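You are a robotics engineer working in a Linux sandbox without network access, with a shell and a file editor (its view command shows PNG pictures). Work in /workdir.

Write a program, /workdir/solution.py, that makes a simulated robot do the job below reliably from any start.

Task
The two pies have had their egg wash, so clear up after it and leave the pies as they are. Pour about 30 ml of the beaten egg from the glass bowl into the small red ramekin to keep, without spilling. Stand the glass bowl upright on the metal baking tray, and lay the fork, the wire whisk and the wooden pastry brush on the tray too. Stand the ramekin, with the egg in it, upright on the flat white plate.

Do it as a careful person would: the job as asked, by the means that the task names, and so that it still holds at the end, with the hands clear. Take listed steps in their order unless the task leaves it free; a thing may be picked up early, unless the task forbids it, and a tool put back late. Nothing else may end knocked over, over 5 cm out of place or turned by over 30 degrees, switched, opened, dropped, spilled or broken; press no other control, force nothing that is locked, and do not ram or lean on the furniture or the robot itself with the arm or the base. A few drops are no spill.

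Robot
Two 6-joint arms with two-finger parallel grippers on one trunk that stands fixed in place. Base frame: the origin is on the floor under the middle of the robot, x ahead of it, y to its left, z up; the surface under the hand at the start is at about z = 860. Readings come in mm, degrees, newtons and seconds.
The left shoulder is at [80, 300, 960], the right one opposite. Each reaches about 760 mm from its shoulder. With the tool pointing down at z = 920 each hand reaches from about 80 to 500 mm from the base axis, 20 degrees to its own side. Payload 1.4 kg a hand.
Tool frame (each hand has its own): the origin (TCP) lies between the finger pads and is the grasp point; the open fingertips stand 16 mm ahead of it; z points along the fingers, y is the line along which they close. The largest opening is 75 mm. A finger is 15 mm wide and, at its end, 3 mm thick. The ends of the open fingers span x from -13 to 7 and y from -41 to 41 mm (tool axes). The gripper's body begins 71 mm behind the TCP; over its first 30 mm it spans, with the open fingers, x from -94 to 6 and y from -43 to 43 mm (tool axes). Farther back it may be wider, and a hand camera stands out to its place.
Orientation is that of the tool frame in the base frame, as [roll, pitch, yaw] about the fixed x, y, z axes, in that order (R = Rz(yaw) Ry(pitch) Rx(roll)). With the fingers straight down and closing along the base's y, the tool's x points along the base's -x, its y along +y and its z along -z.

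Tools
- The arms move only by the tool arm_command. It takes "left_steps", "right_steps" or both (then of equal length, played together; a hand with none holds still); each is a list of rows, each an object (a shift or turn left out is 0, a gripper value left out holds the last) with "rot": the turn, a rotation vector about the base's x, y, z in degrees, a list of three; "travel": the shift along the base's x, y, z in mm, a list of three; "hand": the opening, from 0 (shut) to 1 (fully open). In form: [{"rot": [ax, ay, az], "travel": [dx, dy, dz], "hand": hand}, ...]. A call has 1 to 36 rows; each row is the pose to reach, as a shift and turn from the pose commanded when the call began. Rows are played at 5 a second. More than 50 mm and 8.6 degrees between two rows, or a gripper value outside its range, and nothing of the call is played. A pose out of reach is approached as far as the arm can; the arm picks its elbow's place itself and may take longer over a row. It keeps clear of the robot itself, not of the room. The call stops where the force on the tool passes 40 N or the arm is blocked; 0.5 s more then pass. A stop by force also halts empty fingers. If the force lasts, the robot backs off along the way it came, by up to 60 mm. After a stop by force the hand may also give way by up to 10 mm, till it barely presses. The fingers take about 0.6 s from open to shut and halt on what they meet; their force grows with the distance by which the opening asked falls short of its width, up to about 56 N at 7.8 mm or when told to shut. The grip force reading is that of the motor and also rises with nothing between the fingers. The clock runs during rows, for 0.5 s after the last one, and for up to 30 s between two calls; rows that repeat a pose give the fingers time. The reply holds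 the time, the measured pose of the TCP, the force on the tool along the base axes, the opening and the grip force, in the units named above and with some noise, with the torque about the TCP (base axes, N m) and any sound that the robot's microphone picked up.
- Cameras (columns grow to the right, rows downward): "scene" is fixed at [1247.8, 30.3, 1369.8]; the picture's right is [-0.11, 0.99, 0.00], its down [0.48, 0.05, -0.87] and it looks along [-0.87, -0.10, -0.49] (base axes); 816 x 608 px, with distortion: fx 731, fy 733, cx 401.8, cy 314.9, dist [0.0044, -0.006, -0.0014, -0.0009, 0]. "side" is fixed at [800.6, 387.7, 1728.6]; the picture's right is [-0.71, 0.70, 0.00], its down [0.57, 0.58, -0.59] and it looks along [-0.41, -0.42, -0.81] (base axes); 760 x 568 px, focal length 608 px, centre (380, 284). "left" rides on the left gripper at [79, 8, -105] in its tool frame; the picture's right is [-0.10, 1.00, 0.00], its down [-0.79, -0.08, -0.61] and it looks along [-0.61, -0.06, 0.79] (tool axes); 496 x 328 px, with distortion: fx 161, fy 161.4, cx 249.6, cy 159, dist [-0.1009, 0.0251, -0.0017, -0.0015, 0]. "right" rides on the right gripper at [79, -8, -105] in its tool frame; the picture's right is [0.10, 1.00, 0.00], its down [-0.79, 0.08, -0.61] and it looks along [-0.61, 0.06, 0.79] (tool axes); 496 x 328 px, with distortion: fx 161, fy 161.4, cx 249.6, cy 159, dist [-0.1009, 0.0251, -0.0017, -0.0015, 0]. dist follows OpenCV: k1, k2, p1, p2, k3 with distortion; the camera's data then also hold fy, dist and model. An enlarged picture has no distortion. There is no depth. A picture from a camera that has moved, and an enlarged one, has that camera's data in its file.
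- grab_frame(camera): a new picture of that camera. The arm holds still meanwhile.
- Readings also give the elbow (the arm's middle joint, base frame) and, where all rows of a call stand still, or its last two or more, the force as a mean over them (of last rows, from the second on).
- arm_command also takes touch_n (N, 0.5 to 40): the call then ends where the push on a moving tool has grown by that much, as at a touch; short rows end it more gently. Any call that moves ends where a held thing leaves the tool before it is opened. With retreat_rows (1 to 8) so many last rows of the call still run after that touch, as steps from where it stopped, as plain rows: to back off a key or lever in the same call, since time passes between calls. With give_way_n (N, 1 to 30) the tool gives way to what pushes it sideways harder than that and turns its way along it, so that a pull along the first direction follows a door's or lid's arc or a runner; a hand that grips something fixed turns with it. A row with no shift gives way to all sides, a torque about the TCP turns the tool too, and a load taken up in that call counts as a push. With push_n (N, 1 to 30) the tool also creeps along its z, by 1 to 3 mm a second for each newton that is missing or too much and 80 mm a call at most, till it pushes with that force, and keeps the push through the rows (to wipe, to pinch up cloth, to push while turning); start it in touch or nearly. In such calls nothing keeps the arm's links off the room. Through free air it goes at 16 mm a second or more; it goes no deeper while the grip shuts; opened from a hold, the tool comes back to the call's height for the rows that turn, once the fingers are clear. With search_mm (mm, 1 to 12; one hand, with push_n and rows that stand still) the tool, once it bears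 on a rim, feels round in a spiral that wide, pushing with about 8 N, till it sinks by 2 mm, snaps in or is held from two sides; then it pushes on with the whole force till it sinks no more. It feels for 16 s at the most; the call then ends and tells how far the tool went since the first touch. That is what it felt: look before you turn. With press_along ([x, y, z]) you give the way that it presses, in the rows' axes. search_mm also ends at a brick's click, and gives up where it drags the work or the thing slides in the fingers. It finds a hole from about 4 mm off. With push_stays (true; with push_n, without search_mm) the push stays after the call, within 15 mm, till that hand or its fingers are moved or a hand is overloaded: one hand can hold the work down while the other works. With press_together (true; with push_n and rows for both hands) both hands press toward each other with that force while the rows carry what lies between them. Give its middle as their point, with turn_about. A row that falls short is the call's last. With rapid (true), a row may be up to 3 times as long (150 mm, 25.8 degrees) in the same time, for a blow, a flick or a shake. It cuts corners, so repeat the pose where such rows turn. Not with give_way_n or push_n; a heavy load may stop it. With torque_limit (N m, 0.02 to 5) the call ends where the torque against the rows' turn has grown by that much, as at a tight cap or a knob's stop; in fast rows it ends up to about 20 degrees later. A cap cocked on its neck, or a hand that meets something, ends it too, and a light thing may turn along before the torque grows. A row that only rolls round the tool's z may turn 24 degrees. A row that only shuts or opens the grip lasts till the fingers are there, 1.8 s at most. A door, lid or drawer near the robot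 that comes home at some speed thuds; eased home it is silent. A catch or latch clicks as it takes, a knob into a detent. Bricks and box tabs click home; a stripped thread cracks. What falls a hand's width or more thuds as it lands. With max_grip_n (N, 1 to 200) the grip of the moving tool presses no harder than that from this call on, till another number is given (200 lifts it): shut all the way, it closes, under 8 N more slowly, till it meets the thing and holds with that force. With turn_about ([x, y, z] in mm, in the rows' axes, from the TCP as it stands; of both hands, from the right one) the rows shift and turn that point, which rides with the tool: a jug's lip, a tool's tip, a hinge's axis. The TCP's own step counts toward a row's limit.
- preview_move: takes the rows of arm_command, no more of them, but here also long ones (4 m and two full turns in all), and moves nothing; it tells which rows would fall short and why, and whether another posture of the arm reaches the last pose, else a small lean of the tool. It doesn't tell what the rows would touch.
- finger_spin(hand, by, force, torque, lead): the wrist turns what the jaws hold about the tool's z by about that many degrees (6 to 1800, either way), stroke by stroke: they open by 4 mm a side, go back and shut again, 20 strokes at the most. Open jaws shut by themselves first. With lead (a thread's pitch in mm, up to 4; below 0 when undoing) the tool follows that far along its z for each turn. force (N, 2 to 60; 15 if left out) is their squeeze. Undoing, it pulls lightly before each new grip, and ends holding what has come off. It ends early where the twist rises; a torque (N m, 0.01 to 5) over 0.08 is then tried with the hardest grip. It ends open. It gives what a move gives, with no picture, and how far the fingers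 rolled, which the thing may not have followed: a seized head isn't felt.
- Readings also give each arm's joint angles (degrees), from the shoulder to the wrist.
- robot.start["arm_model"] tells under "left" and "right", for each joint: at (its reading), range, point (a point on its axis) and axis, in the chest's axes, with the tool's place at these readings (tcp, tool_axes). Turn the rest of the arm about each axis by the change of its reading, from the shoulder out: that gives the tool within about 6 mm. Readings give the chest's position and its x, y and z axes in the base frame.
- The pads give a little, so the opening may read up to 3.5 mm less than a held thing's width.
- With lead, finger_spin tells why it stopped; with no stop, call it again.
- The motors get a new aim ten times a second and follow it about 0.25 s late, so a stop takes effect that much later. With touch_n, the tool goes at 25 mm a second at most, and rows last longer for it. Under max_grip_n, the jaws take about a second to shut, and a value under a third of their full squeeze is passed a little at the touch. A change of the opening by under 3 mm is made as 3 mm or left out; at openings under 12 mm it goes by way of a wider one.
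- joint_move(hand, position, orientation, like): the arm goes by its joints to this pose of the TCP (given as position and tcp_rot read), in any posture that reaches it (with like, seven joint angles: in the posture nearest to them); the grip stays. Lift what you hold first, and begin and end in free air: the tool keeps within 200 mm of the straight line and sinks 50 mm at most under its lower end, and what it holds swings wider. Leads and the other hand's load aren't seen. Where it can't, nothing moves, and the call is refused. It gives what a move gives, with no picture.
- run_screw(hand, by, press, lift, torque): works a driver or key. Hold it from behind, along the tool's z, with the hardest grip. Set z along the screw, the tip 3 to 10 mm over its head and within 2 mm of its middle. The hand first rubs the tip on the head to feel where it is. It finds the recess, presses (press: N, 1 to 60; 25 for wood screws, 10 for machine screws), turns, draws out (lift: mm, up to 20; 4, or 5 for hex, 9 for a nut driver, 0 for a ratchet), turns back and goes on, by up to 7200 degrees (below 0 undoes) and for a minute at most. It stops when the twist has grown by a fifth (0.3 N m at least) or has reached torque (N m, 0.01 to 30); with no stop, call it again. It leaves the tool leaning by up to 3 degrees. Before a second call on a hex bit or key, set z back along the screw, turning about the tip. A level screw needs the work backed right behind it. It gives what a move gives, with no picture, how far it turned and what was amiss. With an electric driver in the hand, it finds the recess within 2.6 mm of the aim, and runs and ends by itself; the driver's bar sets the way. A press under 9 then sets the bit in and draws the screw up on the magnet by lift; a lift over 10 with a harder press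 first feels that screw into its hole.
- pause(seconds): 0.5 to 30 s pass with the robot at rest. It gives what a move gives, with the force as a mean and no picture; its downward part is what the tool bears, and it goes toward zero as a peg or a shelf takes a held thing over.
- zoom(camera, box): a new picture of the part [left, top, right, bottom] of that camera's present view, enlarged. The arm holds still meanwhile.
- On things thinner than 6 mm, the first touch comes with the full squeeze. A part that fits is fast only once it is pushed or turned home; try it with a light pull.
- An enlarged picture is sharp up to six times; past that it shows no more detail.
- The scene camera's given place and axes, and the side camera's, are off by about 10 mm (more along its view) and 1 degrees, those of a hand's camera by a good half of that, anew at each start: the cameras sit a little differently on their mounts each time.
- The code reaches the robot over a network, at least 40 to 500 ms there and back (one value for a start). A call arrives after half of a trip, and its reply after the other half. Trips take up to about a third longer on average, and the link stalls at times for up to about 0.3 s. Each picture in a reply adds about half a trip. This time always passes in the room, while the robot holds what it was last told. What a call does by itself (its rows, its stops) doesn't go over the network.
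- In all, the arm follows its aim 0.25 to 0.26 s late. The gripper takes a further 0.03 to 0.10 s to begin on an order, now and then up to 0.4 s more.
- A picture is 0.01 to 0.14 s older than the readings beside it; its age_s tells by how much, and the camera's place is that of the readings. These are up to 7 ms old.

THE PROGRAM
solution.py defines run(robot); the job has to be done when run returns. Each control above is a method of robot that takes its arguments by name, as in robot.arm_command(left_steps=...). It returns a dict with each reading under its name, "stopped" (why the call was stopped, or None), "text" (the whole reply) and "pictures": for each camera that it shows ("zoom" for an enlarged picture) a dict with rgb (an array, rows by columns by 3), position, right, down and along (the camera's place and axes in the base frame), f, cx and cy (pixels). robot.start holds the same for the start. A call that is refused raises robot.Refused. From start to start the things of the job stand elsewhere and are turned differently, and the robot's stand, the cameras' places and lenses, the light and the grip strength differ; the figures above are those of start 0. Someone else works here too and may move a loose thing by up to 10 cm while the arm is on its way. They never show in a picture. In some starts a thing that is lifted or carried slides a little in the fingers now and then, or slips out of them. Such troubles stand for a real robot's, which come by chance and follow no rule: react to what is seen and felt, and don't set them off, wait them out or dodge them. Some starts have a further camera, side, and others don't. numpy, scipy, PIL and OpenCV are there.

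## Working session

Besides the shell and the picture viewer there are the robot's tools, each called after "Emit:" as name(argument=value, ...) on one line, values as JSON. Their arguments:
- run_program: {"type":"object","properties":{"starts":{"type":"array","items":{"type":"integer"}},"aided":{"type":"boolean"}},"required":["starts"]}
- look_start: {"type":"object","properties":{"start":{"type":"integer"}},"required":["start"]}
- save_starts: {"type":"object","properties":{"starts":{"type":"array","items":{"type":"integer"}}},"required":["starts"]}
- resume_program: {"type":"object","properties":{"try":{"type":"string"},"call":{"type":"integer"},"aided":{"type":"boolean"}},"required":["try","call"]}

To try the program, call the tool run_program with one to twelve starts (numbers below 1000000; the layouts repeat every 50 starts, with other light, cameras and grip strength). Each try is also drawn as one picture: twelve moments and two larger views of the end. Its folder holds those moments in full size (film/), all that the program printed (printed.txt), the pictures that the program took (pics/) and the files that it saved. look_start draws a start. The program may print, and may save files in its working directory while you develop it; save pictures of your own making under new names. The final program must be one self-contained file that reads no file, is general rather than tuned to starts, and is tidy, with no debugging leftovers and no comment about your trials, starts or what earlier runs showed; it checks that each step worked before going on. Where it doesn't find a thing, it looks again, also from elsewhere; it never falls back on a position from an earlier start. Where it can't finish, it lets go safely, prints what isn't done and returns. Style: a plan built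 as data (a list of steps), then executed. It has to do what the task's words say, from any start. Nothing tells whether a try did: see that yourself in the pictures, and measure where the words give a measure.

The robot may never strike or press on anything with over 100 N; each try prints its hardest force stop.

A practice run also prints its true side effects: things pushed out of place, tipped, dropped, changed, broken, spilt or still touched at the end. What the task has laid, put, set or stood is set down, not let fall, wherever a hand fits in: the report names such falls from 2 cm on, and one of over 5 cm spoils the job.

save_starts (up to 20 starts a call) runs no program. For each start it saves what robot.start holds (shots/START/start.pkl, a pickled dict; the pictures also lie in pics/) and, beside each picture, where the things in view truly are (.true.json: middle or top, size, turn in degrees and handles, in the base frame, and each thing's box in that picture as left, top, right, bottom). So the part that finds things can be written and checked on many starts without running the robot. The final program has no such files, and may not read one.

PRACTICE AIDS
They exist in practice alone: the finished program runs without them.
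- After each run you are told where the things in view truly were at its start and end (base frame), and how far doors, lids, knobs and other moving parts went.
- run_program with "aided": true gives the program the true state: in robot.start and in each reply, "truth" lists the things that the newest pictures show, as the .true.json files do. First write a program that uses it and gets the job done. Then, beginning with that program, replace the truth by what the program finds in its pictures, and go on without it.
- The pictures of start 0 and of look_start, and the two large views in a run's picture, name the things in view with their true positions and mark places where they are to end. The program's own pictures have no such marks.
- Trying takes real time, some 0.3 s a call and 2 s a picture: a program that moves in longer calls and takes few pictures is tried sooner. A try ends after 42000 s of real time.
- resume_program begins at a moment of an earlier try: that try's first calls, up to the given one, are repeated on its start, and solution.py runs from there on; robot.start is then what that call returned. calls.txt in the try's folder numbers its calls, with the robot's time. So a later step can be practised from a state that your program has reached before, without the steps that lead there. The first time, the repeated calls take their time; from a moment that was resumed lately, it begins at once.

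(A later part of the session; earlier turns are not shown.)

```bash
cd /workdir && sed -n 1,520p solution.py
```

```text
"""Clear up after an egg wash.

Pours 30 ml of egg from the glass bowl into the ramekin, puts bowl, fork, whisk and brush on the
baking tray and stands the ramekin on the plate. Lengths are in mm, angles in degrees, and poses
are 4 x 4 matrices in the base frame.
"""
import copy
import itertools
import re
from dataclasses import dataclass

import cv2
import numpy as np
from scipy.spatial.transform import Rotation

TABLE_Z = 860.0
UP = np.array([0.0, 0.0, 1.0])


class Failure(Exception):
    """A step did not work."""


# ---------------------------------------------------------------------------------------------
# Poses
# ---------------------------------------------------------------------------------------------

def shift(x=0.0, y=0.0, z=0.0):
    x, y, z = np.broadcast_arrays(x, y, z)
    T = np.tile(np.eye(4), x.shape + (1, 1))
    T[..., 0, 3], T[..., 1, 3], T[..., 2, 3] = x, y, z
    return T


def turn(axis, degrees):
    a = np.radians(degrees)
    i, j = {"x": (1, 2), "y": (2, 0), "z": (0, 1)}[axis]
    T = np.tile(np.eye(4), np.shape(a) + (1, 1))
    T[..., i, i] = T[..., j, j] = np.cos(a)
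    T[..., j, i], T[..., i, j] = np.sin(a), -np.sin(a)
    return T


def twist(six):
    """The pose of a shift (first three values) and a rotation vector (last three)."""
    six = np.array(six, float)
    T = shift(six[..., 0], six[..., 1], six[..., 2])
    T[..., :3, :3] = Rotation.from_rotvec(six[..., 3:], degrees=True).as_matrix()
    return T


def inverse(T):
    return np.linalg.inv(T)


def place(T):
    return T[..., :3, 3]


def apply(T, points):
    points = np.asarray(points, float)
    if points.ndim == 1:
        return T[..., :3, :3] @ points + place(T)
    return points @ np.swapaxes(T[..., :3, :3], -1, -2) + place(T)[..., None, :]


def difference(A, B):
    """The shift and the rotation vector, in base axes, that lead from pose A to pose B."""
    rotation = Rotation.from_matrix(B[:3, :3] @ A[:3, :3].T)
    return np.r_[place(B) - place(A), rotation.as_rotvec(degrees=True)]


def nudged(T, six):
    """Pose T after a shift and a turn about its own origin, both in base axes."""
    moved = twist(six)
    moved[..., :3, :3] = moved[..., :3, :3] @ T[:3, :3]
    moved[..., :3, 3] += place(T)
    return moved


def straight(A, B, stride, swing):
    """Poses on the straight way from A to B, at most stride mm and swing degrees apart."""
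    six = difference(A, B)
    count = int(np.ceil(max(length(six[:3]) / stride, length(six[3:]) / swing, 1)))
    return list(nudged(A, np.outer(np.arange(1, count + 1) / count, six)))


def length(v):
    return np.linalg.norm(v, axis=-1)


def unit(v):
    return v / np.maximum(length(v), 1e-9)[..., None]


def heading(v):
    return np.degrees(np.arctan2(v[..., 1], v[..., 0]))


def lean(T):
    """How far the z axis of a pose is from the vertical."""
    return np.degrees(np.arccos(np.clip(T[..., 2, 2], -1, 1)))


def ring(radius, z, count=72):
    a = np.arange(count) * 2 * np.pi / count
    return np.c_[radius * np.cos(a), radius * np.sin(a), np.full(count, z)]


def some(points, count):
    return np.random.default_rng(0).permutation(points)[:count]


def combinations(*values):
    """Flat arrays that together run through every combination of the given values."""
    return [a.ravel().astype(float) for a in np.meshgrid(*values, indexing="ij")]


# ---------------------------------------------------------------------------------------------
# Pictures
# ---------------------------------------------------------------------------------------------

class View:
    """A picture with its lens and the pose of its camera."""

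    def __init__(self, picture):
        self.rgb = np.ascontiguousarray(picture["rgb"])
        self.size = np.array(self.rgb.shape[1::-1])
        self.focal = np.array([picture["f"], picture.get("fy", picture["f"])], float)
        self.centre = np.array([picture["cx"], picture["cy"]], float)
        self.dist = np.array(picture.get("dist", np.zeros(5)), float)
        axes = np.array([picture["right"], picture["down"], picture["along"]]).T
        self.pose = shift(*picture["position"])
        self.pose[:3, :3] = Rotation.from_matrix(axes).as_matrix()
        self.clear = np.ones(self.rgb.shape[:2], np.uint8)

    def at(self, pose):
        moved = copy.copy(self)
        moved.pose = pose
        return moved

    def project(self, points):
        local = (np.asarray(points, float) - place(self.pose)) @ self.pose[:3, :3]
        depth = np.maximum(local[..., 2], 1e-3)
        x, y = np.clip(local[..., 0] / depth, -20, 20), np.clip(local[..., 1] / depth, -20, 20)
        if self.dist.any():
            k1, k2, p1, p2, k3 = self.dist
            r2 = np.minimum(x * x + y * y, 5)
            gain = 1 + r2 * (k1 + r2 * (k2 + r2 * k3))
            x, y = (x * gain + 2 * p1 * x * y + p2 * (r2 + 2 * x * x),
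                    y * gain + 2 * p2 * x * y + p1 * (r2 + 2 * y * y))
        return np.stack([x, y], -1) * self.focal + self.centre

    def local_rays(self, pixels):
        flat = ((np.asarray(pixels, float) - self.centre) / self.focal).reshape(-1, 1, 2)
        flat = cv2.undistortPointsIter(flat, np.eye(3), self.dist, None, None, (3, 30, 1e-8))
        return unit(np.c_[flat[:, 0], np.ones(len(flat))])

    def on_level(self, pixels, z):
        """Where the rays of the pixels meet the level plane at height z."""
        rays = self.local_rays(pixels) @ self.pose[:3, :3].T
        return place(self.pose) + rays * ((z - self.pose[2, 3]) / np.minimum(rays[:, 2], -1e-3))[:, None]

    def sample(self, image, pixels):
        """Values of an image of this view's size at the pixels, 0 outside of it."""
        flat = np.clip(pixels, -9, 9999).astype(np.float32).reshape(-1, 2)
        padded = np.pad(flat, ((0, 1024 - len(flat) % 1024), (0, 0))).reshape(-1, 1024, 2)
        values = cv2.remap(image, padded, None, cv2.INTER_LINEAR)
        values = values.reshape((-1,) + image.shape[2:])[:len(flat)]
        return values.reshape(pixels.shape[:-1] + image.shape[2:])

    def shows(self, pixels):
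        inside = ((pixels >= 1) & (pixels <= self.size - 2)).all(-1)
        return inside & (self.sample(self.clear, pixels) > 0)

    def hide(self, points):
        """Mark what lies behind the convex body of these points as not seen."""
        ahead = (points - place(self.pose)) @ self.pose[:3, 2] > 5
        if ahead.sum() > 2:
            outline = cv2.convexHull(np.round(self.project(points[ahead])).astype(np.int32))
            cv2.fillConvexPoly(self.clear, outline, 0)

    def without(self, points, margin):
        """A copy in which all within the margin of the points counts as not seen."""
        view = copy.copy(self)
        view.clear = self.clear.copy()
        depths = (points - place(self.pose)) @ self.pose[:3, 2]
        for pixel, depth in zip(self.project(points[depths > 20]), depths[depths > 20]):
            cv2.circle(view.clear, np.round(pixel).astype(int), int(margin * self.focal[0] / depth) + 1, 0, -1)
        return view

    def log_grey(self):
        return np.log(self.rgb.astype(np.float32).mean(2) + 8)


class Grid:
    """A level raster over the counter: rows run along x, columns along y."""

    def __init__(self, low, high, step):
        self.low, self.step = np.array(low, float), step
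        axes = [np.arange(low[i], high[i], step) for i in (0, 1)]
        self.xy = np.stack(np.meshgrid(*axes, indexing="ij"), -1)

    def points(self, z):
        return np.dstack([self.xy, np.full(self.xy.shape[:2], z)])

    def position(self, cell):
        return self.low + np.asarray(cell) * self.step


def blur(image, sigma):
    return cv2.GaussianBlur(np.asarray(image, np.float32), (0, 0), sigma)


def overhead(views, low, high, step=0.6):
    """Join views taken from one place into the view of a camera there that looks straight down."""
    eye, points = place(views[0].pose), Grid(low, high, step).points(TABLE_Z)
    total, weights = 0.0, 0.0
    for view in views:
        pixels = view.project(points)
        inset = cv2.distanceTransform(np.pad(view.clear[2:-2, 2:-2], 2), cv2.DIST_L2, 3)
        weight = view.sample(np.minimum(inset, 40) ** 2, pixels)[..., None]
        total, weights = total + weight * view.sample(blur(view.rgb, 0.4), pixels), weights + weight
    row, column = (eye[:2] - low) / step
    joined = View({"rgb": total / np.maximum(weights, 1e-6), "f": (eye[2] - TABLE_Z) / step, "cx": column, "cy": row,
                   "position": eye, "right": [0, 1, 0], "down": [1, 0, 0], "along": -UP})
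    joined.clear = cv2.erode((weights > 0.5).astype(np.uint8), np.ones((9, 9), np.uint8))
    return joined


# ---------------------------------------------------------------------------------------------
# Arms
# ---------------------------------------------------------------------------------------------

SHOULDER_OFFSET, UPPER_ARM, FOREARM, FOREARM_RISE, WRIST_LINK = 20.0, 264.0, 245.0, 60.0, 74.0
WRIST_TO_TOOL = shift(166.3, 0, -43.9) @ turn("y", 90)
FINGERS_DOWN = turn("y", 180)
FULL_OPENING = 75.0
FINGER_LEAD = 16.0

# A calibration holds joint offsets, the sag of joints 2 to 5 per N m, and the misplacement of the
# arm's base and of its camera.
OFFSETS, SAG, BASE, MOUNT = slice(0, 6), slice(6, 10), slice(10, 16), slice(16, 22)
USUAL_CALIBRATION = np.r_[0, -0.5, 0, 2, 0, 0, 0.07, 0.15, 0.3, 0.7, 8, 0, 0, 0, -0.6, 0, [0] * 6]
CALIBRATION_SPREAD = np.r_[1, 1, 1, 2, 2, 2, 0.06, 0.1, 0.3, 0.4, 9, 9, 7, 0.6, 0.6, 0.6, [6] * 3, [0.5] * 3]


class Linkage:
    """The kinematics of one arm."""

    def __init__(self, model, chest):
        moving = length(np.array(model["axis"], float)) > 0.5
        self.limits = np.array(model["range"], float)[moving]
        self.sense = np.sign(model["axis"][0][2])
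        self.base = np.array([*model["point"][0][:2], model["point"][1][2]]) + np.round(chest, -1)

    def frames(self, q):
        """Poses of the six links and of the tool at the joint angles q."""
        steps = [shift(*self.base) @ turn("z", self.sense * q[..., 0]),
                 shift(SHOULDER_OFFSET) @ turn("y", q[..., 1]),
                 shift(z=UPPER_ARM) @ turn("y", q[..., 2] - 90),
                 shift(FOREARM, 0, FOREARM_RISE) @ turn("y", q[..., 3]),
                 shift(WRIST_LINK) @ turn("z", self.sense * (90 - q[..., 4])),
                 turn("x", self.sense * q[..., 5]), WRIST_TO_TOOL]
        frames = steps[:1]
        for step in steps[1:]:
            frames.append(frames[-1] @ step)
        return frames

    def tool(self, q):
        return self.frames(q)[-1]

    def angles(self, T):
        """Joint angles for tool poses, and how many degrees they keep from the nearest limit."""
        wrist = T @ inverse(WRIST_TO_TOOL)
        swing = heading(place(wrist) - self.base)
        local = turn("z", -swing) @ shift(*-self.base) @ wrist
        pitch = np.arctan2(-local[..., 2, 0], local[..., 0, 0])
        yaw = np.degrees(np.arcsin(np.clip(local[..., 1, 0], -1, 1)))
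        roll = np.degrees(np.arctan2(-local[..., 1, 2], local[..., 1, 1]))
        out = local[..., 0, 3] - SHOULDER_OFFSET - WRIST_LINK * np.cos(pitch)
        high = local[..., 2, 3] + WRIST_LINK * np.sin(pitch)
        forearm = np.hypot(FOREARM, FOREARM_RISE)
        cosine = (out ** 2 + high ** 2 - UPPER_ARM ** 2 - forearm ** 2) / (2 * UPPER_ARM * forearm)
        bend = np.arccos(np.clip(cosine, -1, 1))
        shoulder = np.degrees(np.arctan2(out, high)
                              - np.arctan2(forearm * np.sin(bend), UPPER_ARM + forearm * np.cos(bend)))
        elbow = np.degrees(bend + np.arctan2(FOREARM_RISE, FOREARM))
        q = np.stack([self.sense * swing, shoulder, elbow, np.degrees(pitch) - shoulder - elbow + 90,
                      90 - self.sense * yaw, self.sense * roll], -1)
        spare = np.minimum(q - self.limits[:, 0], self.limits[:, 1] - q).min(-1)
        return q, np.minimum(spare, np.where(cosine < 1, np.degrees(bend) / 2 - 4, -4 - 50 * (cosine - 1)))

    def weight_torques(self, q):
        """Roughly what the arm's own weight puts on joints 2 to 5, in N m."""
        f = self.frames(q)
        masses = [(1.5, (place(f[1]) + place(f[2])) / 2), (1.0, (place(f[2]) + place(f[3])) / 2),
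                  (0.45, apply(f[4], [0, 0, 40])), (1.1, apply(f[4], [58, 0, 0]))]
        axes = [f[1][..., :3, 1]] * 3 + [-self.sense * f[4][..., :3, 2]]
        levers = [sum(kg * (at - place(f[j + 1])) for kg, at in masses[j:]) for j in range(4)]
        return np.stack([9.81e-3 * (m[..., 0] * a[..., 1] - m[..., 1] * a[..., 0])
                         for m, a in zip(levers, axes)], -1)

    def joint_errors(self, q, calibration):
        errors = np.zeros(q.shape) + calibration[OFFSETS]
        errors[..., 1:5] += calibration[SAG] * self.weight_torques(q)
        return errors

    def base_error(self, calibration):
        return shift(*self.base) @ twist(calibration[BASE]) @ shift(*-self.base)

    def true_tool(self, q, calibration):
        """Where the tool truly is while the motors read q."""
        return self.base_error(calibration) @ self.tool(q + self.joint_errors(q, calibration))

    def motor_angles(self, T, calibration):
        """The motor angles that truly bring the tool to T, and their room to the limits."""
        q, spare = self.angles(inverse(self.base_error(calibration)) @ T)
        q = q - self.joint_errors(q - calibration[OFFSETS], calibration)
        stretch = (q[..., 2] - np.degrees(np.arctan2(FOREARM_RISE, FOREARM))) / 2 - 4
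        room = np.minimum(np.minimum(q - self.limits[:, 0], self.limits[:, 1] - q).min(-1), stretch)
        return q, np.minimum(room, spare + 3)


def finger_points(opening, side):
    """Corners of one finger in the tool frame."""
    corners = np.array([[6, 0, 16], [6, 3, 16], [-3, 0, 14], [-14, 0, 2], [-38, 0, -37], [-62, 0, -70],
                        [6, 0, -70], [6, 25, -49], [6, 26, -70], [-62, 26, -70], [6, 8, -11]], float)
    return (corners + [0, opening / 2, 0]) * [1, side, 1]


PALM_POINTS = np.array(combinations([-94, 9], [-64, 64], [-66, -99])).T

# Degrees by which each motor trails its aim through friction, and gives way for each N m of load.
JOINT_FRICTION = np.array([0.27, 0.5, 0.45, 0.35, 0.27, 0.3])
JOINT_GIVE = np.array([0.72, 0.72, 0.72, 5.7, 5.7, 5.7])


class Arm:
    """One arm with its gripper and camera. Poses are true poses unless called aims or readings."""

    def __init__(self, robot, name):
        self.robot, self.name = robot, name
        self.linkage = Linkage(robot.start["arm_model"][name], robot.start["chest position"])
        self.side = np.sign(self.linkage.base[1])
        self.calibration = USUAL_CALIBRATION.copy()
        self.read(robot.start)
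        self.stay()
        self.weight, self.weight_at = 0.0, np.zeros(3)
        self.lens = View(robot.start["pictures"][name])
        self.mount = inverse(self.reading) @ self.lens.pose

    def read(self, reply):
        self.reading = shift(*reply[self.name + "_position"])
        self.reading[:3, :3] = Rotation.from_euler("xyz", reply[self.name + "_tcp_rot"], degrees=True).as_matrix()
        self.angles = self.linkage.angles(self.reading)[0]
        self.opening = reply[self.name + "_opening"]

    def stay(self):
        """Take the present posture as the wanted one."""
        self.aim, self.wanted, self.lead = self.reading, self.angles, np.zeros(6)

    @property
    def pose(self):
        return self.linkage.true_tool(self.angles, self.calibration)

    @property
    def goal(self):
        """The pose that the arm was last sent to."""
        return self.linkage.true_tool(self.wanted, self.calibration)

    def joints(self):
        """Points along the arm from its shoulder to its gripper."""
        return [place(frame) for frame in self.linkage.frames(self.angles)[1:5]] + [apply(self.pose, [-44, 0, -110])]

    def room(self, poses):
        """Degrees left to the nearest joint limit at the poses; below zero they are out of reach."""
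        return self.linkage.motor_angles(np.asarray(poses), self.calibration)[1]

    def facing(self, x, y, z, pitch, roll=0.0, tilt=0.0):
        """Tool poses that lean away from the arm's base by pitch."""
        swing = np.degrees(np.arctan2(y - self.linkage.base[1], x - self.linkage.base[0]))
        return (shift(x, y, z) @ turn("z", swing) @ turn("y", -pitch) @ turn("z", roll) @ turn("x", tilt)
                @ FINGERS_DOWN)

    def raised(self, pose, z):
        """The pose lifted to a height, and drawn toward the arm's base as far as its reach asks for."""
        lift = max(z - pose[2, 3], 0)
        back = np.outer(np.linspace(0, lift, 5), unit((self.linkage.base - place(pose))[:2]))
        poses = shift(*back.T, lift) @ pose
        return poses[np.minimum(self.room(poses), 5).argmax()]

    def aim_for(self, angles):
        """Want these motor angles next. Returns the aim that makes up for friction and load."""
        self.lead = np.where(angles == self.wanted, self.lead,
                             np.clip(self.lead + 2 * (angles - self.wanted), -JOINT_FRICTION, JOINT_FRICTION))
        self.wanted = angles
        heights = apply(self.linkage.tool(angles + np.degrees(1e-3) * np.eye(7, 6)), self.weight_at)[:, 2]
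        return self.linkage.tool(angles + self.lead + JOINT_GIVE * self.weight * (heights[:6] - heights[6]))

    def play(self, aims, opening=None):
        """Send the motors through the aims."""
        aims = [aim for pair in zip([self.aim, *aims], aims) for aim in straight(*pair, 49, 8.4)]
        grip = {} if opening is None else {"hand": float(np.clip(opening / FULL_OPENING, 0, 1))}
        for first in range(0, len(aims), 36):
            part = aims[first:first + 36]
            steps = [difference(self.aim, aim) for aim in part]
            rows = [{"travel": step[:3].tolist(), "rot": step[3:].tolist(), **grip} for step in steps]
            reply = self.robot.arm_command(**{self.name + "_steps": rows})
            self.read(reply)
            self.aim = part[-1]
            if reply["stopped"] or any(int(mm) > 2 for mm in re.findall(r"short by (\d+)", reply["text"])):
                self.stay()
                raise Failure(f"the {self.name} hand was stopped on its way")

    def follow(self, poses, speed=30.0, spin=6.5, opening=None):
        """Glide along closely spaced poses, easing in and out; speed and spin are per row."""
        way = np.vstack([self.wanted, self.linkage.motor_angles(np.array(poses), self.calibration)[0]])
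        legs = [difference(*pair) for pair in zip([self.goal, *poses], poses)]
        marks = np.cumsum([0] + [max(length(leg[:3]) / speed, length(leg[3:]) / spin, 1e-6) for leg in legs])
        count = int(np.ceil(marks[-1])) + (3 if marks[-1] > 1 else 1)
        pace = np.minimum(1, np.minimum(np.arange(count) + 1, count - np.arange(count)) / 4)
        rows = [np.interp(np.cumsum(pace) / pace.sum() * marks[-1], marks, joint) for joint in way.T]
        self.play([self.aim_for(angles) for angles in np.transpose(rows)], opening)

    def line(self, goal, speed=30.0, spin=6.5, opening=None):
        self.follow(straight(self.goal, goal, 15, 5), speed, spin, opening)

    def joint_way(self, start, goal):
        """Poses between two poses when all joints turn evenly."""
        ends = self.linkage.motor_angles(np.array([start, goal]), self.calibration)[0]
        count = int(max(np.abs(ends[1] - ends[0]).max() / 3, length(place(goal) - place(start)) / 10)) + 2
        return list(self.linkage.true_tool(np.linspace(*ends, count)[1:], self.calibration))

    def settle(self, tolerance=1.5, tries=3):
        """Aim further off by what the joints are still held back."""
        for _ in range(tries):
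            miss, short = difference(self.pose, self.goal), self.wanted - self.angles
            if length(miss[:3]) < tolerance and length(miss[3:]) < 1:
                return
            unstuck = np.clip(self.lead + short, np.minimum(self.lead, -JOINT_FRICTION),
                              np.maximum(self.lead, JOINT_FRICTION))
            self.lead = np.clip(unstuck + 0.8 * short, -1.5, 1.5)
            self.play([self.aim_for(self.wanted)] * 2)

    def grip(self, opening):
        self.play([self.aim] * 3, opening)

    def rest(self, seconds):
        self.read(self.robot.pause(seconds=seconds))

    def camera_mount(self, calibration=None):
        error = (self.calibration if calibration is None else calibration)[MOUNT]
        return nudged(self.mount, error)

    def camera(self, tool):
        """The hand camera as it would stand with the tool at this pose."""
        return self.lens.at(tool @ self.camera_mount())

    def look(self, points=None):
        """A picture of the hand camera, enlarged to the given points if there are any."""
        view = take_picture(self.robot, self.name, self.camera(self.pose), points)
        view.angles = self.linkage.angles(view.pose @ inverse(self.mount))[0]
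        self.locate(view)
        return view

    def locate(self, view, play=0.0):
        self.mask(view, self.linkage.true_tool(view.angles + play, self.calibration))

    def mask(self, view, tool):
        """Put a view where the camera is at this tool pose, and mark what the gripper hides in it."""
        view.pose, view.clear = tool @ self.camera_mount(), np.ones_like(view.clear)
        for part in (finger_points(self.opening, -1), finger_points(self.opening, 1), PALM_POINTS):
            view.hide(apply(tool, part))
        rim = int(view.focal[0] / 80) * 2 + 1
        view.clear = cv2.erode(view.clear, np.ones((rim, rim), np.uint8))
        return view

    def sight(self, tools, points):
        """For each tool pose, which points the camera would show, and the lines from them to it."""
        eye = self.mask(copy.copy(self.lens), shift())
        return eye.shows(eye.project(apply(inverse(tools), points))), place(tools @ eye.pose)[:, None] - points


def take_picture(robot, camera, lens, points):
    if points is None:
        return View(robot.grab_frame(camera=camera)["pictures"][camera])
    pixels = np.clip(lens.project(points), 0, lens.size)
    low, high = pixels.min(0), pixels.max(0)
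    half = lens.size / 2 * np.clip(((high - low) / lens.size).max(), 1 / 6, 1)
    middle = np.clip((low + high) / 2, half, lens.size - half)
    box = [int(round(value)) for value in (*(middle - half), *(middle + half))]
    return View(robot.zoom(camera=camera, box=box)["pictures"]["zoom"])


class SceneCamera:
    """The fixed camera."""

    def __init__(self, robot, arms):
        self.robot, self.arms = robot, arms
        self.lens = View(robot.start["pictures"]["scene"])
        self.given_pose = self.lens.pose

    def look(self, points=None):
        view = take_picture(self.robot, "scene", self.lens, points).at(self.lens.pose)
        cube = np.array(combinations(*[[-1, 1]] * 3)).T
        for arm in self.arms:
            for part in (finger_points(arm.opening, -1), finger_points(arm.opening, 1), PALM_POINTS):
                view.hide((apply(arm.pose, part)[:, None] + 3 * cube).reshape(-1, 3))
            chain = arm.joints()
            for link in zip(chain, chain[1:]):
                view.hide((np.array(link)[:, None] + 36 * cube).reshape(-1, 3))
        return view


# ---------------------------------------------------------------------------------------------
# Calibration: the specks on the counter tie all cameras and both arms to one frame
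# ---------------------------------------------------------------------------------------------

def finger_outline():
```

```bash
cd /workdir && sed -n 520,1000p solution.py
```

```text
def finger_outline():
    """Pairs of points just inside and just outside the outline of the open fingers."""
    inside, outside = [], []
    for side in (-1, 1):
        edges = [([6, 39.8, 15], [6, 45.3, -11], [0, 1, 0]), ([6, 45.3, -11], [6, 61.3, -48], [0, 1, 0]),
                 ([3, 37.5, 15], [-13, 37.5, 3], [0, -1, 0]), ([-13, 37.5, 3], [-33, 37.5, -30], [0, -1, 0]),
                 ([5.5, 38.5, 16], [5.5, 39.5, 16], [0.8, 0, 0.6])]
        for start, end, outward in edges:
            points = np.linspace(start, end, 10)
            inside.append((points - 0.9 * np.array(outward)) * [1, side, 1])
            outside.append((points + 0.9 * np.array(outward)) * [1, side, 1])
    return np.vstack(inside), np.vstack(outside)


def find_fingertips(arm, views):
    """The point between the fingertips in the camera's frame, from pictures with open fingers.

    The fingers are the one dark thing that stands still while the background changes."""
    mean = np.mean([view.log_grey() for view in views], 0)
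    camera = arm.lens.at(arm.mount)
    inside, outside = finger_outline()
    best = np.zeros(3)
    for step, count, sigma in ((2.0, 11, 1.5), (0.5, 6, 0.6), (0.15, 4, 0.5)):
        shifts = best + np.array(combinations(*[step * np.arange(-count, count + 1)] * 3)).T
        dark, light = (camera.sample(blur(mean, sigma), camera.project(points - shifts[:, None]))
                       for points in (inside, outside))
        best = shifts[(light - dark).mean(1).argmax()]
    return apply(inverse(arm.mount), [5, 0, FINGER_LEAD] - best)


def counter_texture(view, grid):
    """The counter's fine texture as seen from above, and the size of a pixel on it."""
    points = grid.points(TABLE_Z)
    pixels = view.project(points)
    offset = points - place(view.pose)
    grain = length(offset) * np.maximum(offset @ view.pose[:3, 2], 1) / (view.pose[2, 3] - TABLE_Z) / view.focal[0]
    colour = view.sample(blur(view.rgb, 1.5), pixels) + 12
    plain = (colour.min(-1) > 0.72 * colour.max(-1)).astype(np.uint8)
    usable = view.shows(pixels) & (grain < 4.5) & (cv2.erode(plain, np.ones((3, 3), np.uint8)) > 0)
    grey = view.sample(blur(view.log_grey(), 0.3 + view.focal[0] * grid.step / 3000), pixels) * usable
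    fine, coarse = (blur(grey, sigma) / np.maximum(blur(usable, sigma), 1e-3) for sigma in (1, 4))
    return (fine - coarse) * usable, np.where(blur(usable, 4) > 0.85, grain, np.inf)


def peak_of(scores):
    """Place (to a fraction of a cell), height and lead over the runner-up of the highest score."""
    i, j = np.unravel_index(scores.argmax(), scores.shape)
    if min(i, j) == 0 or i == len(scores) - 1 or j == scores.shape[1] - 1:
        return np.array([i, j], float), 0.0, 0.0
    rest = scores.copy()
    rest[max(i - 3, 0):i + 4, max(j - 3, 0):j + 4] = 0
    fractions = [(a - c) / min(2 * (a - 2 * b + c), -1e-9)
                 for a, b, c in (scores[i - 1:i + 2, j], scores[i, j - 1:j + 2])]
    return np.add((i, j), fractions), scores[i, j], scores[i, j] - rest.max()


def match_specks(views, sources, targets, step, reach):
    """Find patches of the source views again in the target views.

    Returns for each match the two views' indices and the two rays in their cameras' frames."""
    grid = Grid((200, -600), (900, 600), step)
    textures, grains = zip(*(counter_texture(view, grid) for view in views))
    finest = np.min([grains[i] for i in sources], 0)
    half, edge = 10, 10 + int(reach / step)
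    padded = [np.pad(texture, edge) for texture in textures]
    pairs, cells = [], []
    for a in sources:
        eligible = (np.isfinite(grains[a]) & (grains[a] <= 1.15 * finest)).astype(np.uint8)
        corners = cv2.goodFeaturesToTrack(np.tanh(textures[a] * 5), 60, 0.03, 8, mask=eligible, blockSize=9)
        for j, i in [] if corners is None else corners[:, 0].astype(int):
            patch = padded[a][i + edge - half:i + edge + half + 1, j + edge - half:j + edge + half + 1]
            for b in (b for b in targets if b != a and np.isfinite(grains[b][i, j])):
                window = padded[b][i:i + 2 * edge + 1, j:j + 2 * edge + 1]
                cell, height, lead = peak_of(cv2.matchTemplate(window, patch, cv2.TM_CCOEFF_NORMED))
                if height > 0.7 and lead > 0.08:
                    pairs.append((a, b))
                    cells.append(((i, j), cell + (i, j) - edge + half))
    pairs = np.reshape(pairs, (-1, 2)).astype(int)
    spots = np.dstack([grid.position(np.reshape(cells, (-1, 2, 2))), np.full(pairs.shape, TABLE_Z)])
    rays = np.zeros(spots.shape)
    for index in np.unique(pairs):
        rays[pairs == index] = views[index].local_rays(views[index].project(spots[pairs == index]))
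    return pairs, rays


class Survey:
    """Bundle adjustment of both arms' calibrations and the scene camera's pose."""

    PLAY = np.array([0.1, 0.1, 0.1, 0.22, 0.22, 0.22])

    def __init__(self, arms, hand_views, scene, scene_views):
        self.arms, self.hand_views, self.scene = arms, hand_views, scene
        self.views = [view for views in hand_views for view in views] + scene_views
        self.hand_count = len(self.views) - len(scene_views)
        self.fingertips = [find_fingertips(arm, views) for arm, views in zip(arms, hand_views)]
        self.splits = np.cumsum([len(USUAL_CALIBRATION) + 6 * len(views) for views in hand_views])
        self.unknowns = np.zeros(self.splits[-1] + 6)

    def unpack(self, unknowns):
        """Each arm's calibration and the play of its joints in each picture; the scene camera's pose."""
        *blocks, scene = np.split(unknowns, self.splits)
        count = len(USUAL_CALIBRATION)
        arms = [(USUAL_CALIBRATION + block[:count] * CALIBRATION_SPREAD, block[count:].reshape(-1, 6) * self.PLAY)
                for block in blocks]
        return arms, nudged(self.scene.given_pose, scene * [14, 14, 14, 1, 1, 1])

    def misfits(self, unknowns, pairs, rays):
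        """How far matched specks fall apart on the counter, and the fingertips from where they show."""
        arms, scene_pose = self.unpack(unknowns)
        poses, tips = [], []
        for arm, views, seen, (calibration, play) in zip(self.arms, self.hand_views, self.fingertips, arms):
            mount = arm.camera_mount(calibration)
            poses.extend(arm.linkage.true_tool(np.array([view.angles for view in views]) + play, calibration) @ mount)
            tips.extend(apply(mount, seen) - [5, 0, FINGER_LEAD])
        poses = np.array(poses + [scene_pose] * (len(self.views) - self.hand_count))[pairs]
        along = np.einsum("mkij,mkj->mki", poses[..., :3, :3], rays)
        spots = poses[..., :2, 3] + along[..., :2] * (TABLE_Z - poses[..., 2:3, 3]) / along[..., 2:]
        return spots[:, 0] - spots[:, 1], np.array(tips)

    def adjust(self, pairs, rays, tolerances):
        """Reweighted Gauss-Newton steps that trust ever closer matches. Returns which ones agree."""
        for tolerance in tolerances:
            gaps = length(self.misfits(self.unknowns, pairs, rays)[0])
            weights = 1 / (1 + (gaps / tolerance) ** 2) / max(tolerance, 1)

            def residuals(unknowns):
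                specks, tips = self.misfits(unknowns, pairs, rays)
                return np.r_[(specks * weights[:, None]).ravel(), tips / 0.5, unknowns]

            now = residuals(self.unknowns)
            slopes = np.array([residuals(self.unknowns + 1e-4 * step) - now
                               for step in np.eye(len(self.unknowns))]) / 1e-4
            self.unknowns -= np.linalg.solve(slopes @ slopes.T, slopes @ now)
        arms, self.scene.lens.pose = self.unpack(self.unknowns)
        for arm, views, (calibration, plays) in zip(self.arms, self.hand_views, arms):
            arm.calibration = calibration
            for view, play in zip(views, plays):
                arm.locate(view, play)
        for view in self.views[self.hand_count:]:
            view.pose = self.scene.lens.pose
        return length(self.misfits(self.unknowns, pairs, rays)[0]) < 1.5

    def solve(self):
        """Calibrate. Returns for each picture how many of its specks agree with other pictures."""
        hands, everything = range(self.hand_count), range(len(self.views))
        self.adjust(np.zeros((0, 2), int), np.zeros((0, 2, 3)), [1])
        self.adjust(*match_specks(self.views, hands, hands, 2.2, 55), [30, 15, 8, 4, 2])
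        near = match_specks(self.views, hands, hands, 1.6, 14)
        far = match_specks(self.views, hands, everything[self.hand_count:], 2.2, 130)
        self.adjust(*near, [5, 2, 1])
        self.adjust(*(np.concatenate(both) for both in zip(near, far)), [60, 30, 15, 8, 4, 2, 1])
        pairs, rays = match_specks(self.views, hands, everything, 1.25, 8)
        agree = self.adjust(pairs, rays, [2, 1, 0.7, 0.7])
        return np.bincount(pairs[agree].ravel(), minlength=len(self.views))


# ---------------------------------------------------------------------------------------------
# The things and how they are found in pictures
# ---------------------------------------------------------------------------------------------

def resampled(corners, step):
    """Evenly spaced points on the line through the corners."""
    corners = np.array(corners, float)
    marks = np.r_[0, np.cumsum(length(np.diff(corners, axis=0)))]
    along = np.linspace(0, marks[-1], max(int(round(marks[-1] / step)), 1) + 1)
    return np.array([np.interp(along, marks, column) for column in corners.T]).T


def arc(radius, z, start=0, end=360):
    a = np.radians(np.linspace(start, end, (end - start) // 8 + 1))
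    return np.c_[radius * np.cos(a), radius * np.sin(a), np.full(len(a), z)]


def both_sides(corners, step=7):
    line = resampled([(*corner, 0)[:3] for corner in corners], step)
    return [line, line * [1, -1, 1]]


def tube(line, radius):
    """Both outlines of a tube round the line: a fourth column tells how far beside it each lies."""
    return [np.c_[line, np.full(len(line), side)] for side in (radius, -radius)]


def revolved(profile):
    """Points on the surface that a profile of (radius, z) sweeps about the z axis."""
    return np.vstack([ring(radius, z, int(radius * 1.6) + 4) for radius, z in resampled(profile, 4)])


def spindle(profile):
    """Points on the surface that a profile of (x, radius) sweeps about the x axis."""
    return revolved(np.fliplr(profile))[:, ::-1]


def rounded_frame(half_x, half_y, radius, z, step):
    corners = [arc(radius, z, 90 * k, 90 * k + 90) + [sx * (half_x - radius), sy * (half_y - radius), 0]
               for k, (sx, sy) in enumerate([(1, 1), (-1, 1), (-1, -1), (1, -1)])]
    return resampled(np.vstack(corners + [corners[0][:1]]), step)


@dataclass(eq=False)
class Shape:
    """What a thing looks like, in its own frame."""

    name: str
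    outline: list       # lines that show as edges, with the camera toward +x (round about z) or +z
    colours: dict       # points that show each colour
    body: np.ndarray    # points all over its surface
    round_about: str    # its axis of symmetry, if it has one
    rest: np.ndarray    # its pose when it lies at the origin of a level surface
    enough: float       # the match that counts as having found it

    def __post_init__(self):
        lines = [np.pad(line, ((0, 0), (0, 4 - line.shape[1]))) for line in self.outline]
        self.edges = np.vstack([np.stack([line[:-1], line[1:]], 1) for line in lines])
        self.radius = length(self.body[:, :2]).max()
        self.search_step = 5 if self.radius < 170 else 10

    def lying(self, x, y, yaw, z=TABLE_Z):
        return shift(x, y, z) @ turn("z", yaw) @ self.rest

    def apart(self, pose, other):
        """How far the thing moves at most between two poses, spins about its axis aside."""
        marks = np.outer([-1, 1], [self.radius * (self.round_about != "z"), 0, 0])
        return length(apply(pose, marks) - apply(other, marks)).max()

    def toward(self, poses, eye):
        """The poses spun about the axis of symmetry so that the outline faces the eye."""
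        local = np.einsum("...ji,...j->...i", poses[..., :3, :3], eye - place(poses))
        if self.round_about == "z":
            return poses @ turn("z", heading(local))
        if self.round_about == "x":
            return poses @ turn("x", heading(local[..., 1:]) - 90)
        return poses

    def edge_ends(self, facing, eye, every=1):
        """Both ends of each piece of the outline, for poses that face the eye."""
        edges = self.edges[::every]
        starts, ends = apply(facing, edges[:, 0, :3]), apply(facing, edges[:, 1, :3])
        aside = unit(np.cross(ends - starts, eye - starts)) * edges[:, 0, 3:] if edges[..., 3].any() else 0
        return starts + aside, ends + aside


BOWL_OUTSIDE = [(0, 0), (25, 0), (32, 5), (38, 10), (46, 20), (51, 30), (54, 40), (59, 53)]
RAMEKIN_WALL = [(0, 0), (42.5, 0), (43.5, 36), (45, 43), (43, 46), (40, 43)]
FORK_END = [(-85.5, 0, 3), (-84.5, 3.5, 3), (-82, 6, 3), (-78, 7.5, 3.2)]
FORK_SIDE = [(-78, 7.5, 3.2), (-60, 8.2, 5), (-40, 6.7, 7.5), (-26, 5.3, 9), (0, 3.7, 11.5), (20, 3.3, 10.5),
             (28, 5, 8)]
FORK_SHOULDER = [(28, 5, 8), (35, 10, 4.5), (43, 11.7, 2)]
FORK_TINES = [[(45, y, 2), (62, y, 2.4), (84, y - 0.2, 7.5)] for y in (3.2, 9.6)]
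FORK_LINES = [*both_sides(FORK_END, 2.2), *both_sides(FORK_SIDE, 8), *both_sides(FORK_SHOULDER, 2.5),
              *(line for tine in FORK_TINES for line in both_sides(tine))]
WHISK_HANDLE = [(-134, 0), (-134, 10.5), (-26, 10.5), (-19, 8)]
WHISK_WIRES = [(-19, 5), (0, 6.8), (20, 10), (40, 15.5), (60, 21), (80, 25.5), (100, 27), (115, 25), (130, 18.5),
               (139, 9), (142, 0)]
WHISK_STREAKS = [[(-130, 4), (-26, 4)], *(np.multiply(WHISK_WIRES[1:7], (1, share)) for share in (0.25, 0.72))]
BRUSH_SIDE = [(-92, 0), (-92, 3), (-89, 6.2), (-70, 7), (-40, 6.7), (0, 6.3), (15, 7), (30, 9.5), (50, 10), (56, 9),
              (90, 10)]
PIN_SIDE = [(-180, 0), (-176, 14), (-162, 21), (162, 21), (176, 14), (180, 0)]
TRAY_FLOOR = np.array([177.0, 117.0, 4.0])
PLATE_TOP = [(0, 9), (48, 9), (75, 13), (99, 19.5)]

BOWL = Shape("glass bowl", tube(arc(57, 52.3), 2.2), {"yellow": np.vstack([ring(26, 13, 14), ring(12, 13, 4)])},
             revolved(BOWL_OUTSIDE), "z", shift(), 0.33)
RAMEKIN = Shape("ramekin", [tube(arc(43, 43.4), 2.6)[0][5:-5], arc(42.5, 46, -72, 72), arc(42.6, 0.5, -72, 72),
                            *both_sides([(4, 42.9, 4), (4, 43.6, 34)])],
                {"red": np.vstack([arc(43, z, -60, 60)[::3] for z in (15, 35)])},
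                revolved(RAMEKIN_WALL), "z", shift(), 0.4)
PLATE = Shape("plate", [arc(99.3, 19.5)], {"light": ring(85, 16, 12)}, revolved(PLATE_TOP), "z", shift(), 0.5)
TRAY = Shape("baking tray", [rounded_frame(193, 133, 17, 16.5, 12), rounded_frame(179, 119, 12, 4, 24)], {},
             np.vstack([rounded_frame(195 - inset, 135 - inset, 22 - inset, z, 3)
                        for inset, z in ((0, 18), (4, 18), (8, 16), (12, 9))]), "", shift(), 0.45)
FORK = Shape("fork", FORK_LINES, {}, np.vstack([resampled(line, 3) for line in FORK_LINES]), "", shift(), 0.57)
WHISK = Shape("whisk", [*both_sides(WHISK_HANDLE[:2], 3), *both_sides(WHISK_HANDLE[1:], 8),
                        *both_sides([(-19, 0), (-19, 8)], 4), *both_sides(WHISK_WIRES[:8], 12),
                        *both_sides(WHISK_WIRES[7:], 6),
                        *(line for streak in WHISK_STREAKS for line in both_sides(streak, 10))], {},
              spindle(WHISK_HANDLE + WHISK_WIRES), "x", shift(z=19.6) @ turn("y", -3.9), 0.48)
BRUSH = Shape("pastry brush", both_sides(BRUSH_SIDE), {"yellow": resampled([(-86, 0, 0), (84, 0, 0)], 16)},
              spindle(BRUSH_SIDE), "x", shift(z=8.6) @ turn("y", -1.1), 0.5)
ROLLING_PIN = Shape("rolling pin", both_sides(PIN_SIDE, 12), {"yellow": resampled([(-170, 0, 0), (170, 0, 0)], 30)},
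                    spindle(PIN_SIDE), "x", shift(z=21), 0.22)
UTENSILS = (FORK, WHISK, BRUSH)


def colour_map(view, colour):
    """How much each pixel has the colour, from 0 to 1."""
    red, green, blue = np.moveaxis(np.log(blur(view.rgb, 0.7) + 10), -1, 0)
    if colour == "light":
        return np.clip((blue - 4.4) / 0.5, 0, 1)
    redness = np.clip((red - green - 0.4) / 0.3, 0, 1)
    if colour == "red":
        return redness
    warmth, glare = red - blue, red > np.log(245)
    cast = np.clip(np.median(np.r_[0, warmth[view.clear > 0][::7]]), -0.15, 0.03)
    return np.maximum(np.clip((warmth - cast - 0.2) / 0.25, 0, 1) * (1 - redness), 0.6 * glare).astype(np.float32)


def edge_map(view, sigma):
    """The direction of edges as a vector at twice its angle, about 1 long on an edge of any contrast."""
    image = np.sqrt(blur(view.rgb, sigma) + 10)
    image -= 0.8 * blur(image, 2.5 * sigma)
    gx, gy = (cv2.Sobel(image, -1, *order, scale=sigma / 8) for order in ((1, 0), (0, 1)))
    doubled = np.dstack([(gy * gy - gx * gx).mean(2), -2 * (gx * gy).mean(2)])
    window = np.ones((2 * int(2.5 * sigma + 0.5) + 1,) * 2, np.uint8)
    return doubled / (cv2.dilate(length(doubled), window) + 0.05 ** 2)[..., None]


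class Matcher:
    """Tells how well poses of a shape match some views, forgiving errors of about the tolerance."""

    def __init__(self, shape, views, near, tolerance, every=1):
        self.shape, self.views, self.every = shape, views, every
        self.maps = []
        for view in views:
            scale = view.focal[0] / length(near - place(view.pose))
            sigma, spread = max(0.7, 0.3 * scale), tolerance * scale
            edges = blur(edge_map(view, sigma), spread) * float(np.hypot(1, 1.2 * spread / sigma))
            edges /= np.maximum(length(edges), 1)[..., None]
            self.maps.append((edges, [blur(colour_map(view, colour), spread) for colour in shape.colours]))

    def __call__(self, poses):
        return np.concatenate([self.match(poses[first:first + 2000]) for first in range(0, len(poses), 2000)])

    def match(self, poses):
        total, seen, covered = 0.0, 1e-6, False
        for view, (edges, colours) in zip(self.views, self.maps):
            facing = self.shape.toward(poses, place(view.pose))
            starts, ends = map(view.project, self.shape.edge_ends(facing, place(view.pose), self.every))
            middle, (dx, dy) = (starts + ends) / 2, np.moveaxis(ends - starts, -1, 0)
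            found, shown = view.sample(edges, middle), view.shows(middle)
            agree = (found[..., 0] * (dx * dx - dy * dy) + found[..., 1] * 2 * dx * dy) / (dx * dx + dy * dy + 1e-6)
            total, seen, covered = total + (agree * shown).sum(1), seen + shown.sum(1), covered | shown
            for points, image in zip(self.shape.colours.values(), colours):
                pixels = view.project(apply(facing, points[::self.every]))
                shown = view.shows(pixels)
                total, seen = total + ((3 * view.sample(image, pixels) - 2) * shown).sum(1), seen + shown.sum(1)
        return total / seen * np.interp(covered.mean(1), (0, 0.5, 0.7, 1), (0, 0.48, 0.83, 1))

    def merit(self, poses):
        """The match, lowered where it holds far along the thing's length, as on any long straight edge."""
        beside = [self(poses @ shift(way * self.shape.radius)) for way in (-1, 1)]
        return self(poses) - np.maximum(np.max(beside, 0) - 0.25, 0)


def distinct(shape, poses, scores, count, gap):
    """Indices of the best poses that lie at least the gap apart."""
    marks = apply(poses, [0 if shape.round_about == "z" else shape.radius / 2, 0, 0])
    marks, left, chosen = np.hstack([marks, place(poses)]), np.argsort(-scores), []
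    while len(left) and len(chosen) < count:
        chosen.append(left[0])
        left = left[length(marks[left] - marks[left[0]]) > gap]
    return chosen


def sliding(shape, lift=False):
    """Small moves, each of about a millimetre, of a thing that lies on something."""
    moves = np.diag([1, 1, 1, 0, 0, 70 / shape.radius])
    return moves[[0, 1] + [2] * lift + [5] * (shape.round_about != "z")]


def refine(shape, views, poses, moves, tolerances):
    """Let poses climb to their best match by the given moves. Returns them and their matches."""
    mixes = np.array(combinations(*[[0, -1, 1]] * len(moves))).T
    steps = mixes[np.abs(mixes).sum(1) <= 3] @ moves
    for tolerance in tolerances:
        matcher = Matcher(shape, views, place(poses).mean(0), tolerance)
        for stride in np.array([1.5, 1, 1, 0.5, 0.25]) * tolerance:
            tried = np.array([nudged(pose, stride * steps) for pose in poses])
            scores = matcher(tried.reshape(-1, 4, 4)).reshape(len(poses), -1)
            poses = tried[np.arange(len(poses)), scores.argmax(1)]
    return poses, matcher.merit(poses)


def search(shape, views, spots, hunches=()):
    """The likeliest poses of a thing that lies on one of the spots, best first, with their merits."""
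    yaws = [0] if shape.round_about == "z" else np.arange(0, 360, 120 * shape.search_step / shape.radius)
    rough = Matcher(shape, views, spots.mean(0), 0.6 * shape.search_step, every=min(len(shape.edges) // 14, len(yaws)))
    flat = shift(*spots.T)
    scores = np.array([rough(flat @ turn("z", yaw) @ shape.rest) for yaw in yaws])
    turned, spot = np.unravel_index(np.argsort(-scores, axis=None)[:2000 + scores.size // 60], scores.shape)
    poses = flat[spot] @ turn("z", np.take(yaws, turned)) @ shape.rest
    scores = Matcher(shape, views, spots.mean(0), 0.4 * shape.search_step).merit(poses)
    for count, tolerance in ((len(poses) // 100 + 10, 1.5), (12, 0.7)):
        poses = np.array([*poses[distinct(shape, poses, scores, count, 9)], *hunches])
        poses, scores = refine(shape, views, poses, sliding(shape), [tolerance])
    best = distinct(shape, poses, scores, len(poses), 12)
    return poses[best], scores[best]


def search_in_hand(shape, view, pose, pivot):
    """The pose of a vessel that may have sunk and tipped in the fingers at the pivot, and its merit."""
    aside, up, roll, pitch = combinations(range(-9, 10, 3), range(-21, 7, 3), *[range(-20, 21, 4)] * 2)
    poses = shift(*pivot) @ shift(0, aside, up) @ turn("x", roll) @ turn("y", pitch) @ shift(*-pivot) @ pose
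    scores = Matcher(shape, [view], pivot, 2, every=2)(poses)
    seeds = [poses[np.argsort(thrift * np.hypot(roll, pitch) - scores)[:8]] for thrift in (0, 0.01, 0.03)]
    poses, merits = refine(shape, [view], np.vstack(seeds), np.eye(6)[1:5], [1.2, 0.6])
    merits -= 0.005 * lean(poses @ inverse(pose)) + 0.03 * np.maximum(poses[:, 2, 3] - pose[2, 3] - 5, 0)
    return poses[merits.argmax()], merits.max()


# ---------------------------------------------------------------------------------------------
# The kitchen: where things are, and how the hands get about among them
# ---------------------------------------------------------------------------------------------

WORK_AREA = np.array([[260.0, -450.0], [900.0, 480.0]])
NEAR_STRIP = 560.0
STRAY = 115.0
HANDS_APART = 260.0
DETOURS = sorted(itertools.product(range(0, 170, 12), range(-150, 151, 50)), key=lambda way: way[0] + abs(way[1]) / 4)
SURVEY_POSES = [(330, 300, 1000, 10, 0, 0), (330, 180, 1040, 17, 0, 0), (360, 100, 980, 8, 55, 0),
                (400, 200, 985, 12, 90, 15), (400, 220, 1070, 35, 0, -20), (480, 100, 1040, 35, 0, 20),
                (400, 60, 1020, 22, -40, 0), (560, 110, 1030, 42, 25, 0), (600, 130, 1000, 45, -50, 0),
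                (280, 200, 1060, 22, 20, 10)]


def hand_points(opening):
    """Points all over a gripper, its camera and its wrist, in the tool frame."""
    fingers = [resampled(finger_points(opening, side)[chain], 9)
               for side in (-1, 1) for chain in ([5, 4, 3, 2], [0, 6], [1, 10, 7, 8], [3, 9])]
    palm = rounded_frame(52, 48, 8, -70, 14) - [43, 0, 0]
    camera = np.array(combinations([68, 84, 100], [-22, -7, 7, 22], [-98, -112, -126])).T
    wrist = [ring(46, z, 12) - [44, 0, 0] for z in (-120, -160, -200)]
    return np.vstack([*fingers, palm, camera, *wrist])


def box_round(points, margin):
    """The corners of an upright box round the points."""
    low, high = points.min(0) - [margin, margin, 4], points.max(0) + [margin, margin, 4]
    return np.array(combinations(*zip(low, high))).T


class Relief:
    """The heights of everything that stands in the way."""

    MARGINS = (3, 6, 12, 18)
    GRID = Grid((0, -800), (1100, 800), 3.0)

    def __init__(self, points):
        heights = np.zeros(self.GRID.xy.shape[:2], np.float32)
        np.maximum.at(heights, self.cells(points), points[:, 2])
        discs = [cv2.getStructuringElement(cv2.MORPH_ELLIPSE, (2 * margin // 3 + 1,) * 2) for margin in self.MARGINS]
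        self.layers = np.dstack([np.maximum(cv2.dilate(heights, disc) + margin, TABLE_Z - 3)
                                 for disc, margin in zip(discs, self.MARGINS)])

    def cells(self, points):
        cells = np.round((points[..., :2] - self.GRID.low) / self.GRID.step).astype(int)
        return tuple(np.moveaxis(np.clip(cells, 0, np.array(self.GRID.xy.shape[:2]) - 1), -1, 0))

    def clearance(self, poses, body):
        """The widest of the margins that a body keeps at each of the poses, or 0."""
        kept = []
        for part in np.array_split(poses, len(poses) * len(body) // 300000 + 1):
            points = apply(part, body)
            kept.append((points[..., 2:] > self.layers[self.cells(points)]).all(-2).sum(-1))
        return np.take((0, *self.MARGINS), np.concatenate(kept))


class Kitchen:
    """The robot and what it knows of its counter."""

    def __init__(self, robot):
        self.robot = robot
        self.arms = [Arm(robot, "left"), Arm(robot, "right")]
        self.scene = SceneCamera(robot, self.arms)
        self.poses = {}
        self.shunned = np.zeros((0, 3))
        self.load = None
        self.fills = []

    # -- getting about

    def relief(self, arm, *without):
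        """What stands in this arm's way, the other arm included."""
        poses = {**self.poses, self.load.shape: self.load.pose} if self.load else self.poses
        bodies = [apply(pose, shape.body) for shape, pose in poses.items() if shape not in without]
        other = self.other(arm)
        forearm = (resampled(other.joints()[1:], 20)[:, None] + ring(40, 40, 12)).reshape(-1, 3)
        return Relief(np.vstack([self.shunned, *bodies, apply(other.pose, hand_points(other.opening)), forearm]))

    def ground(self, points):
        """The height of the counter, the tray or the plate under the points."""
```

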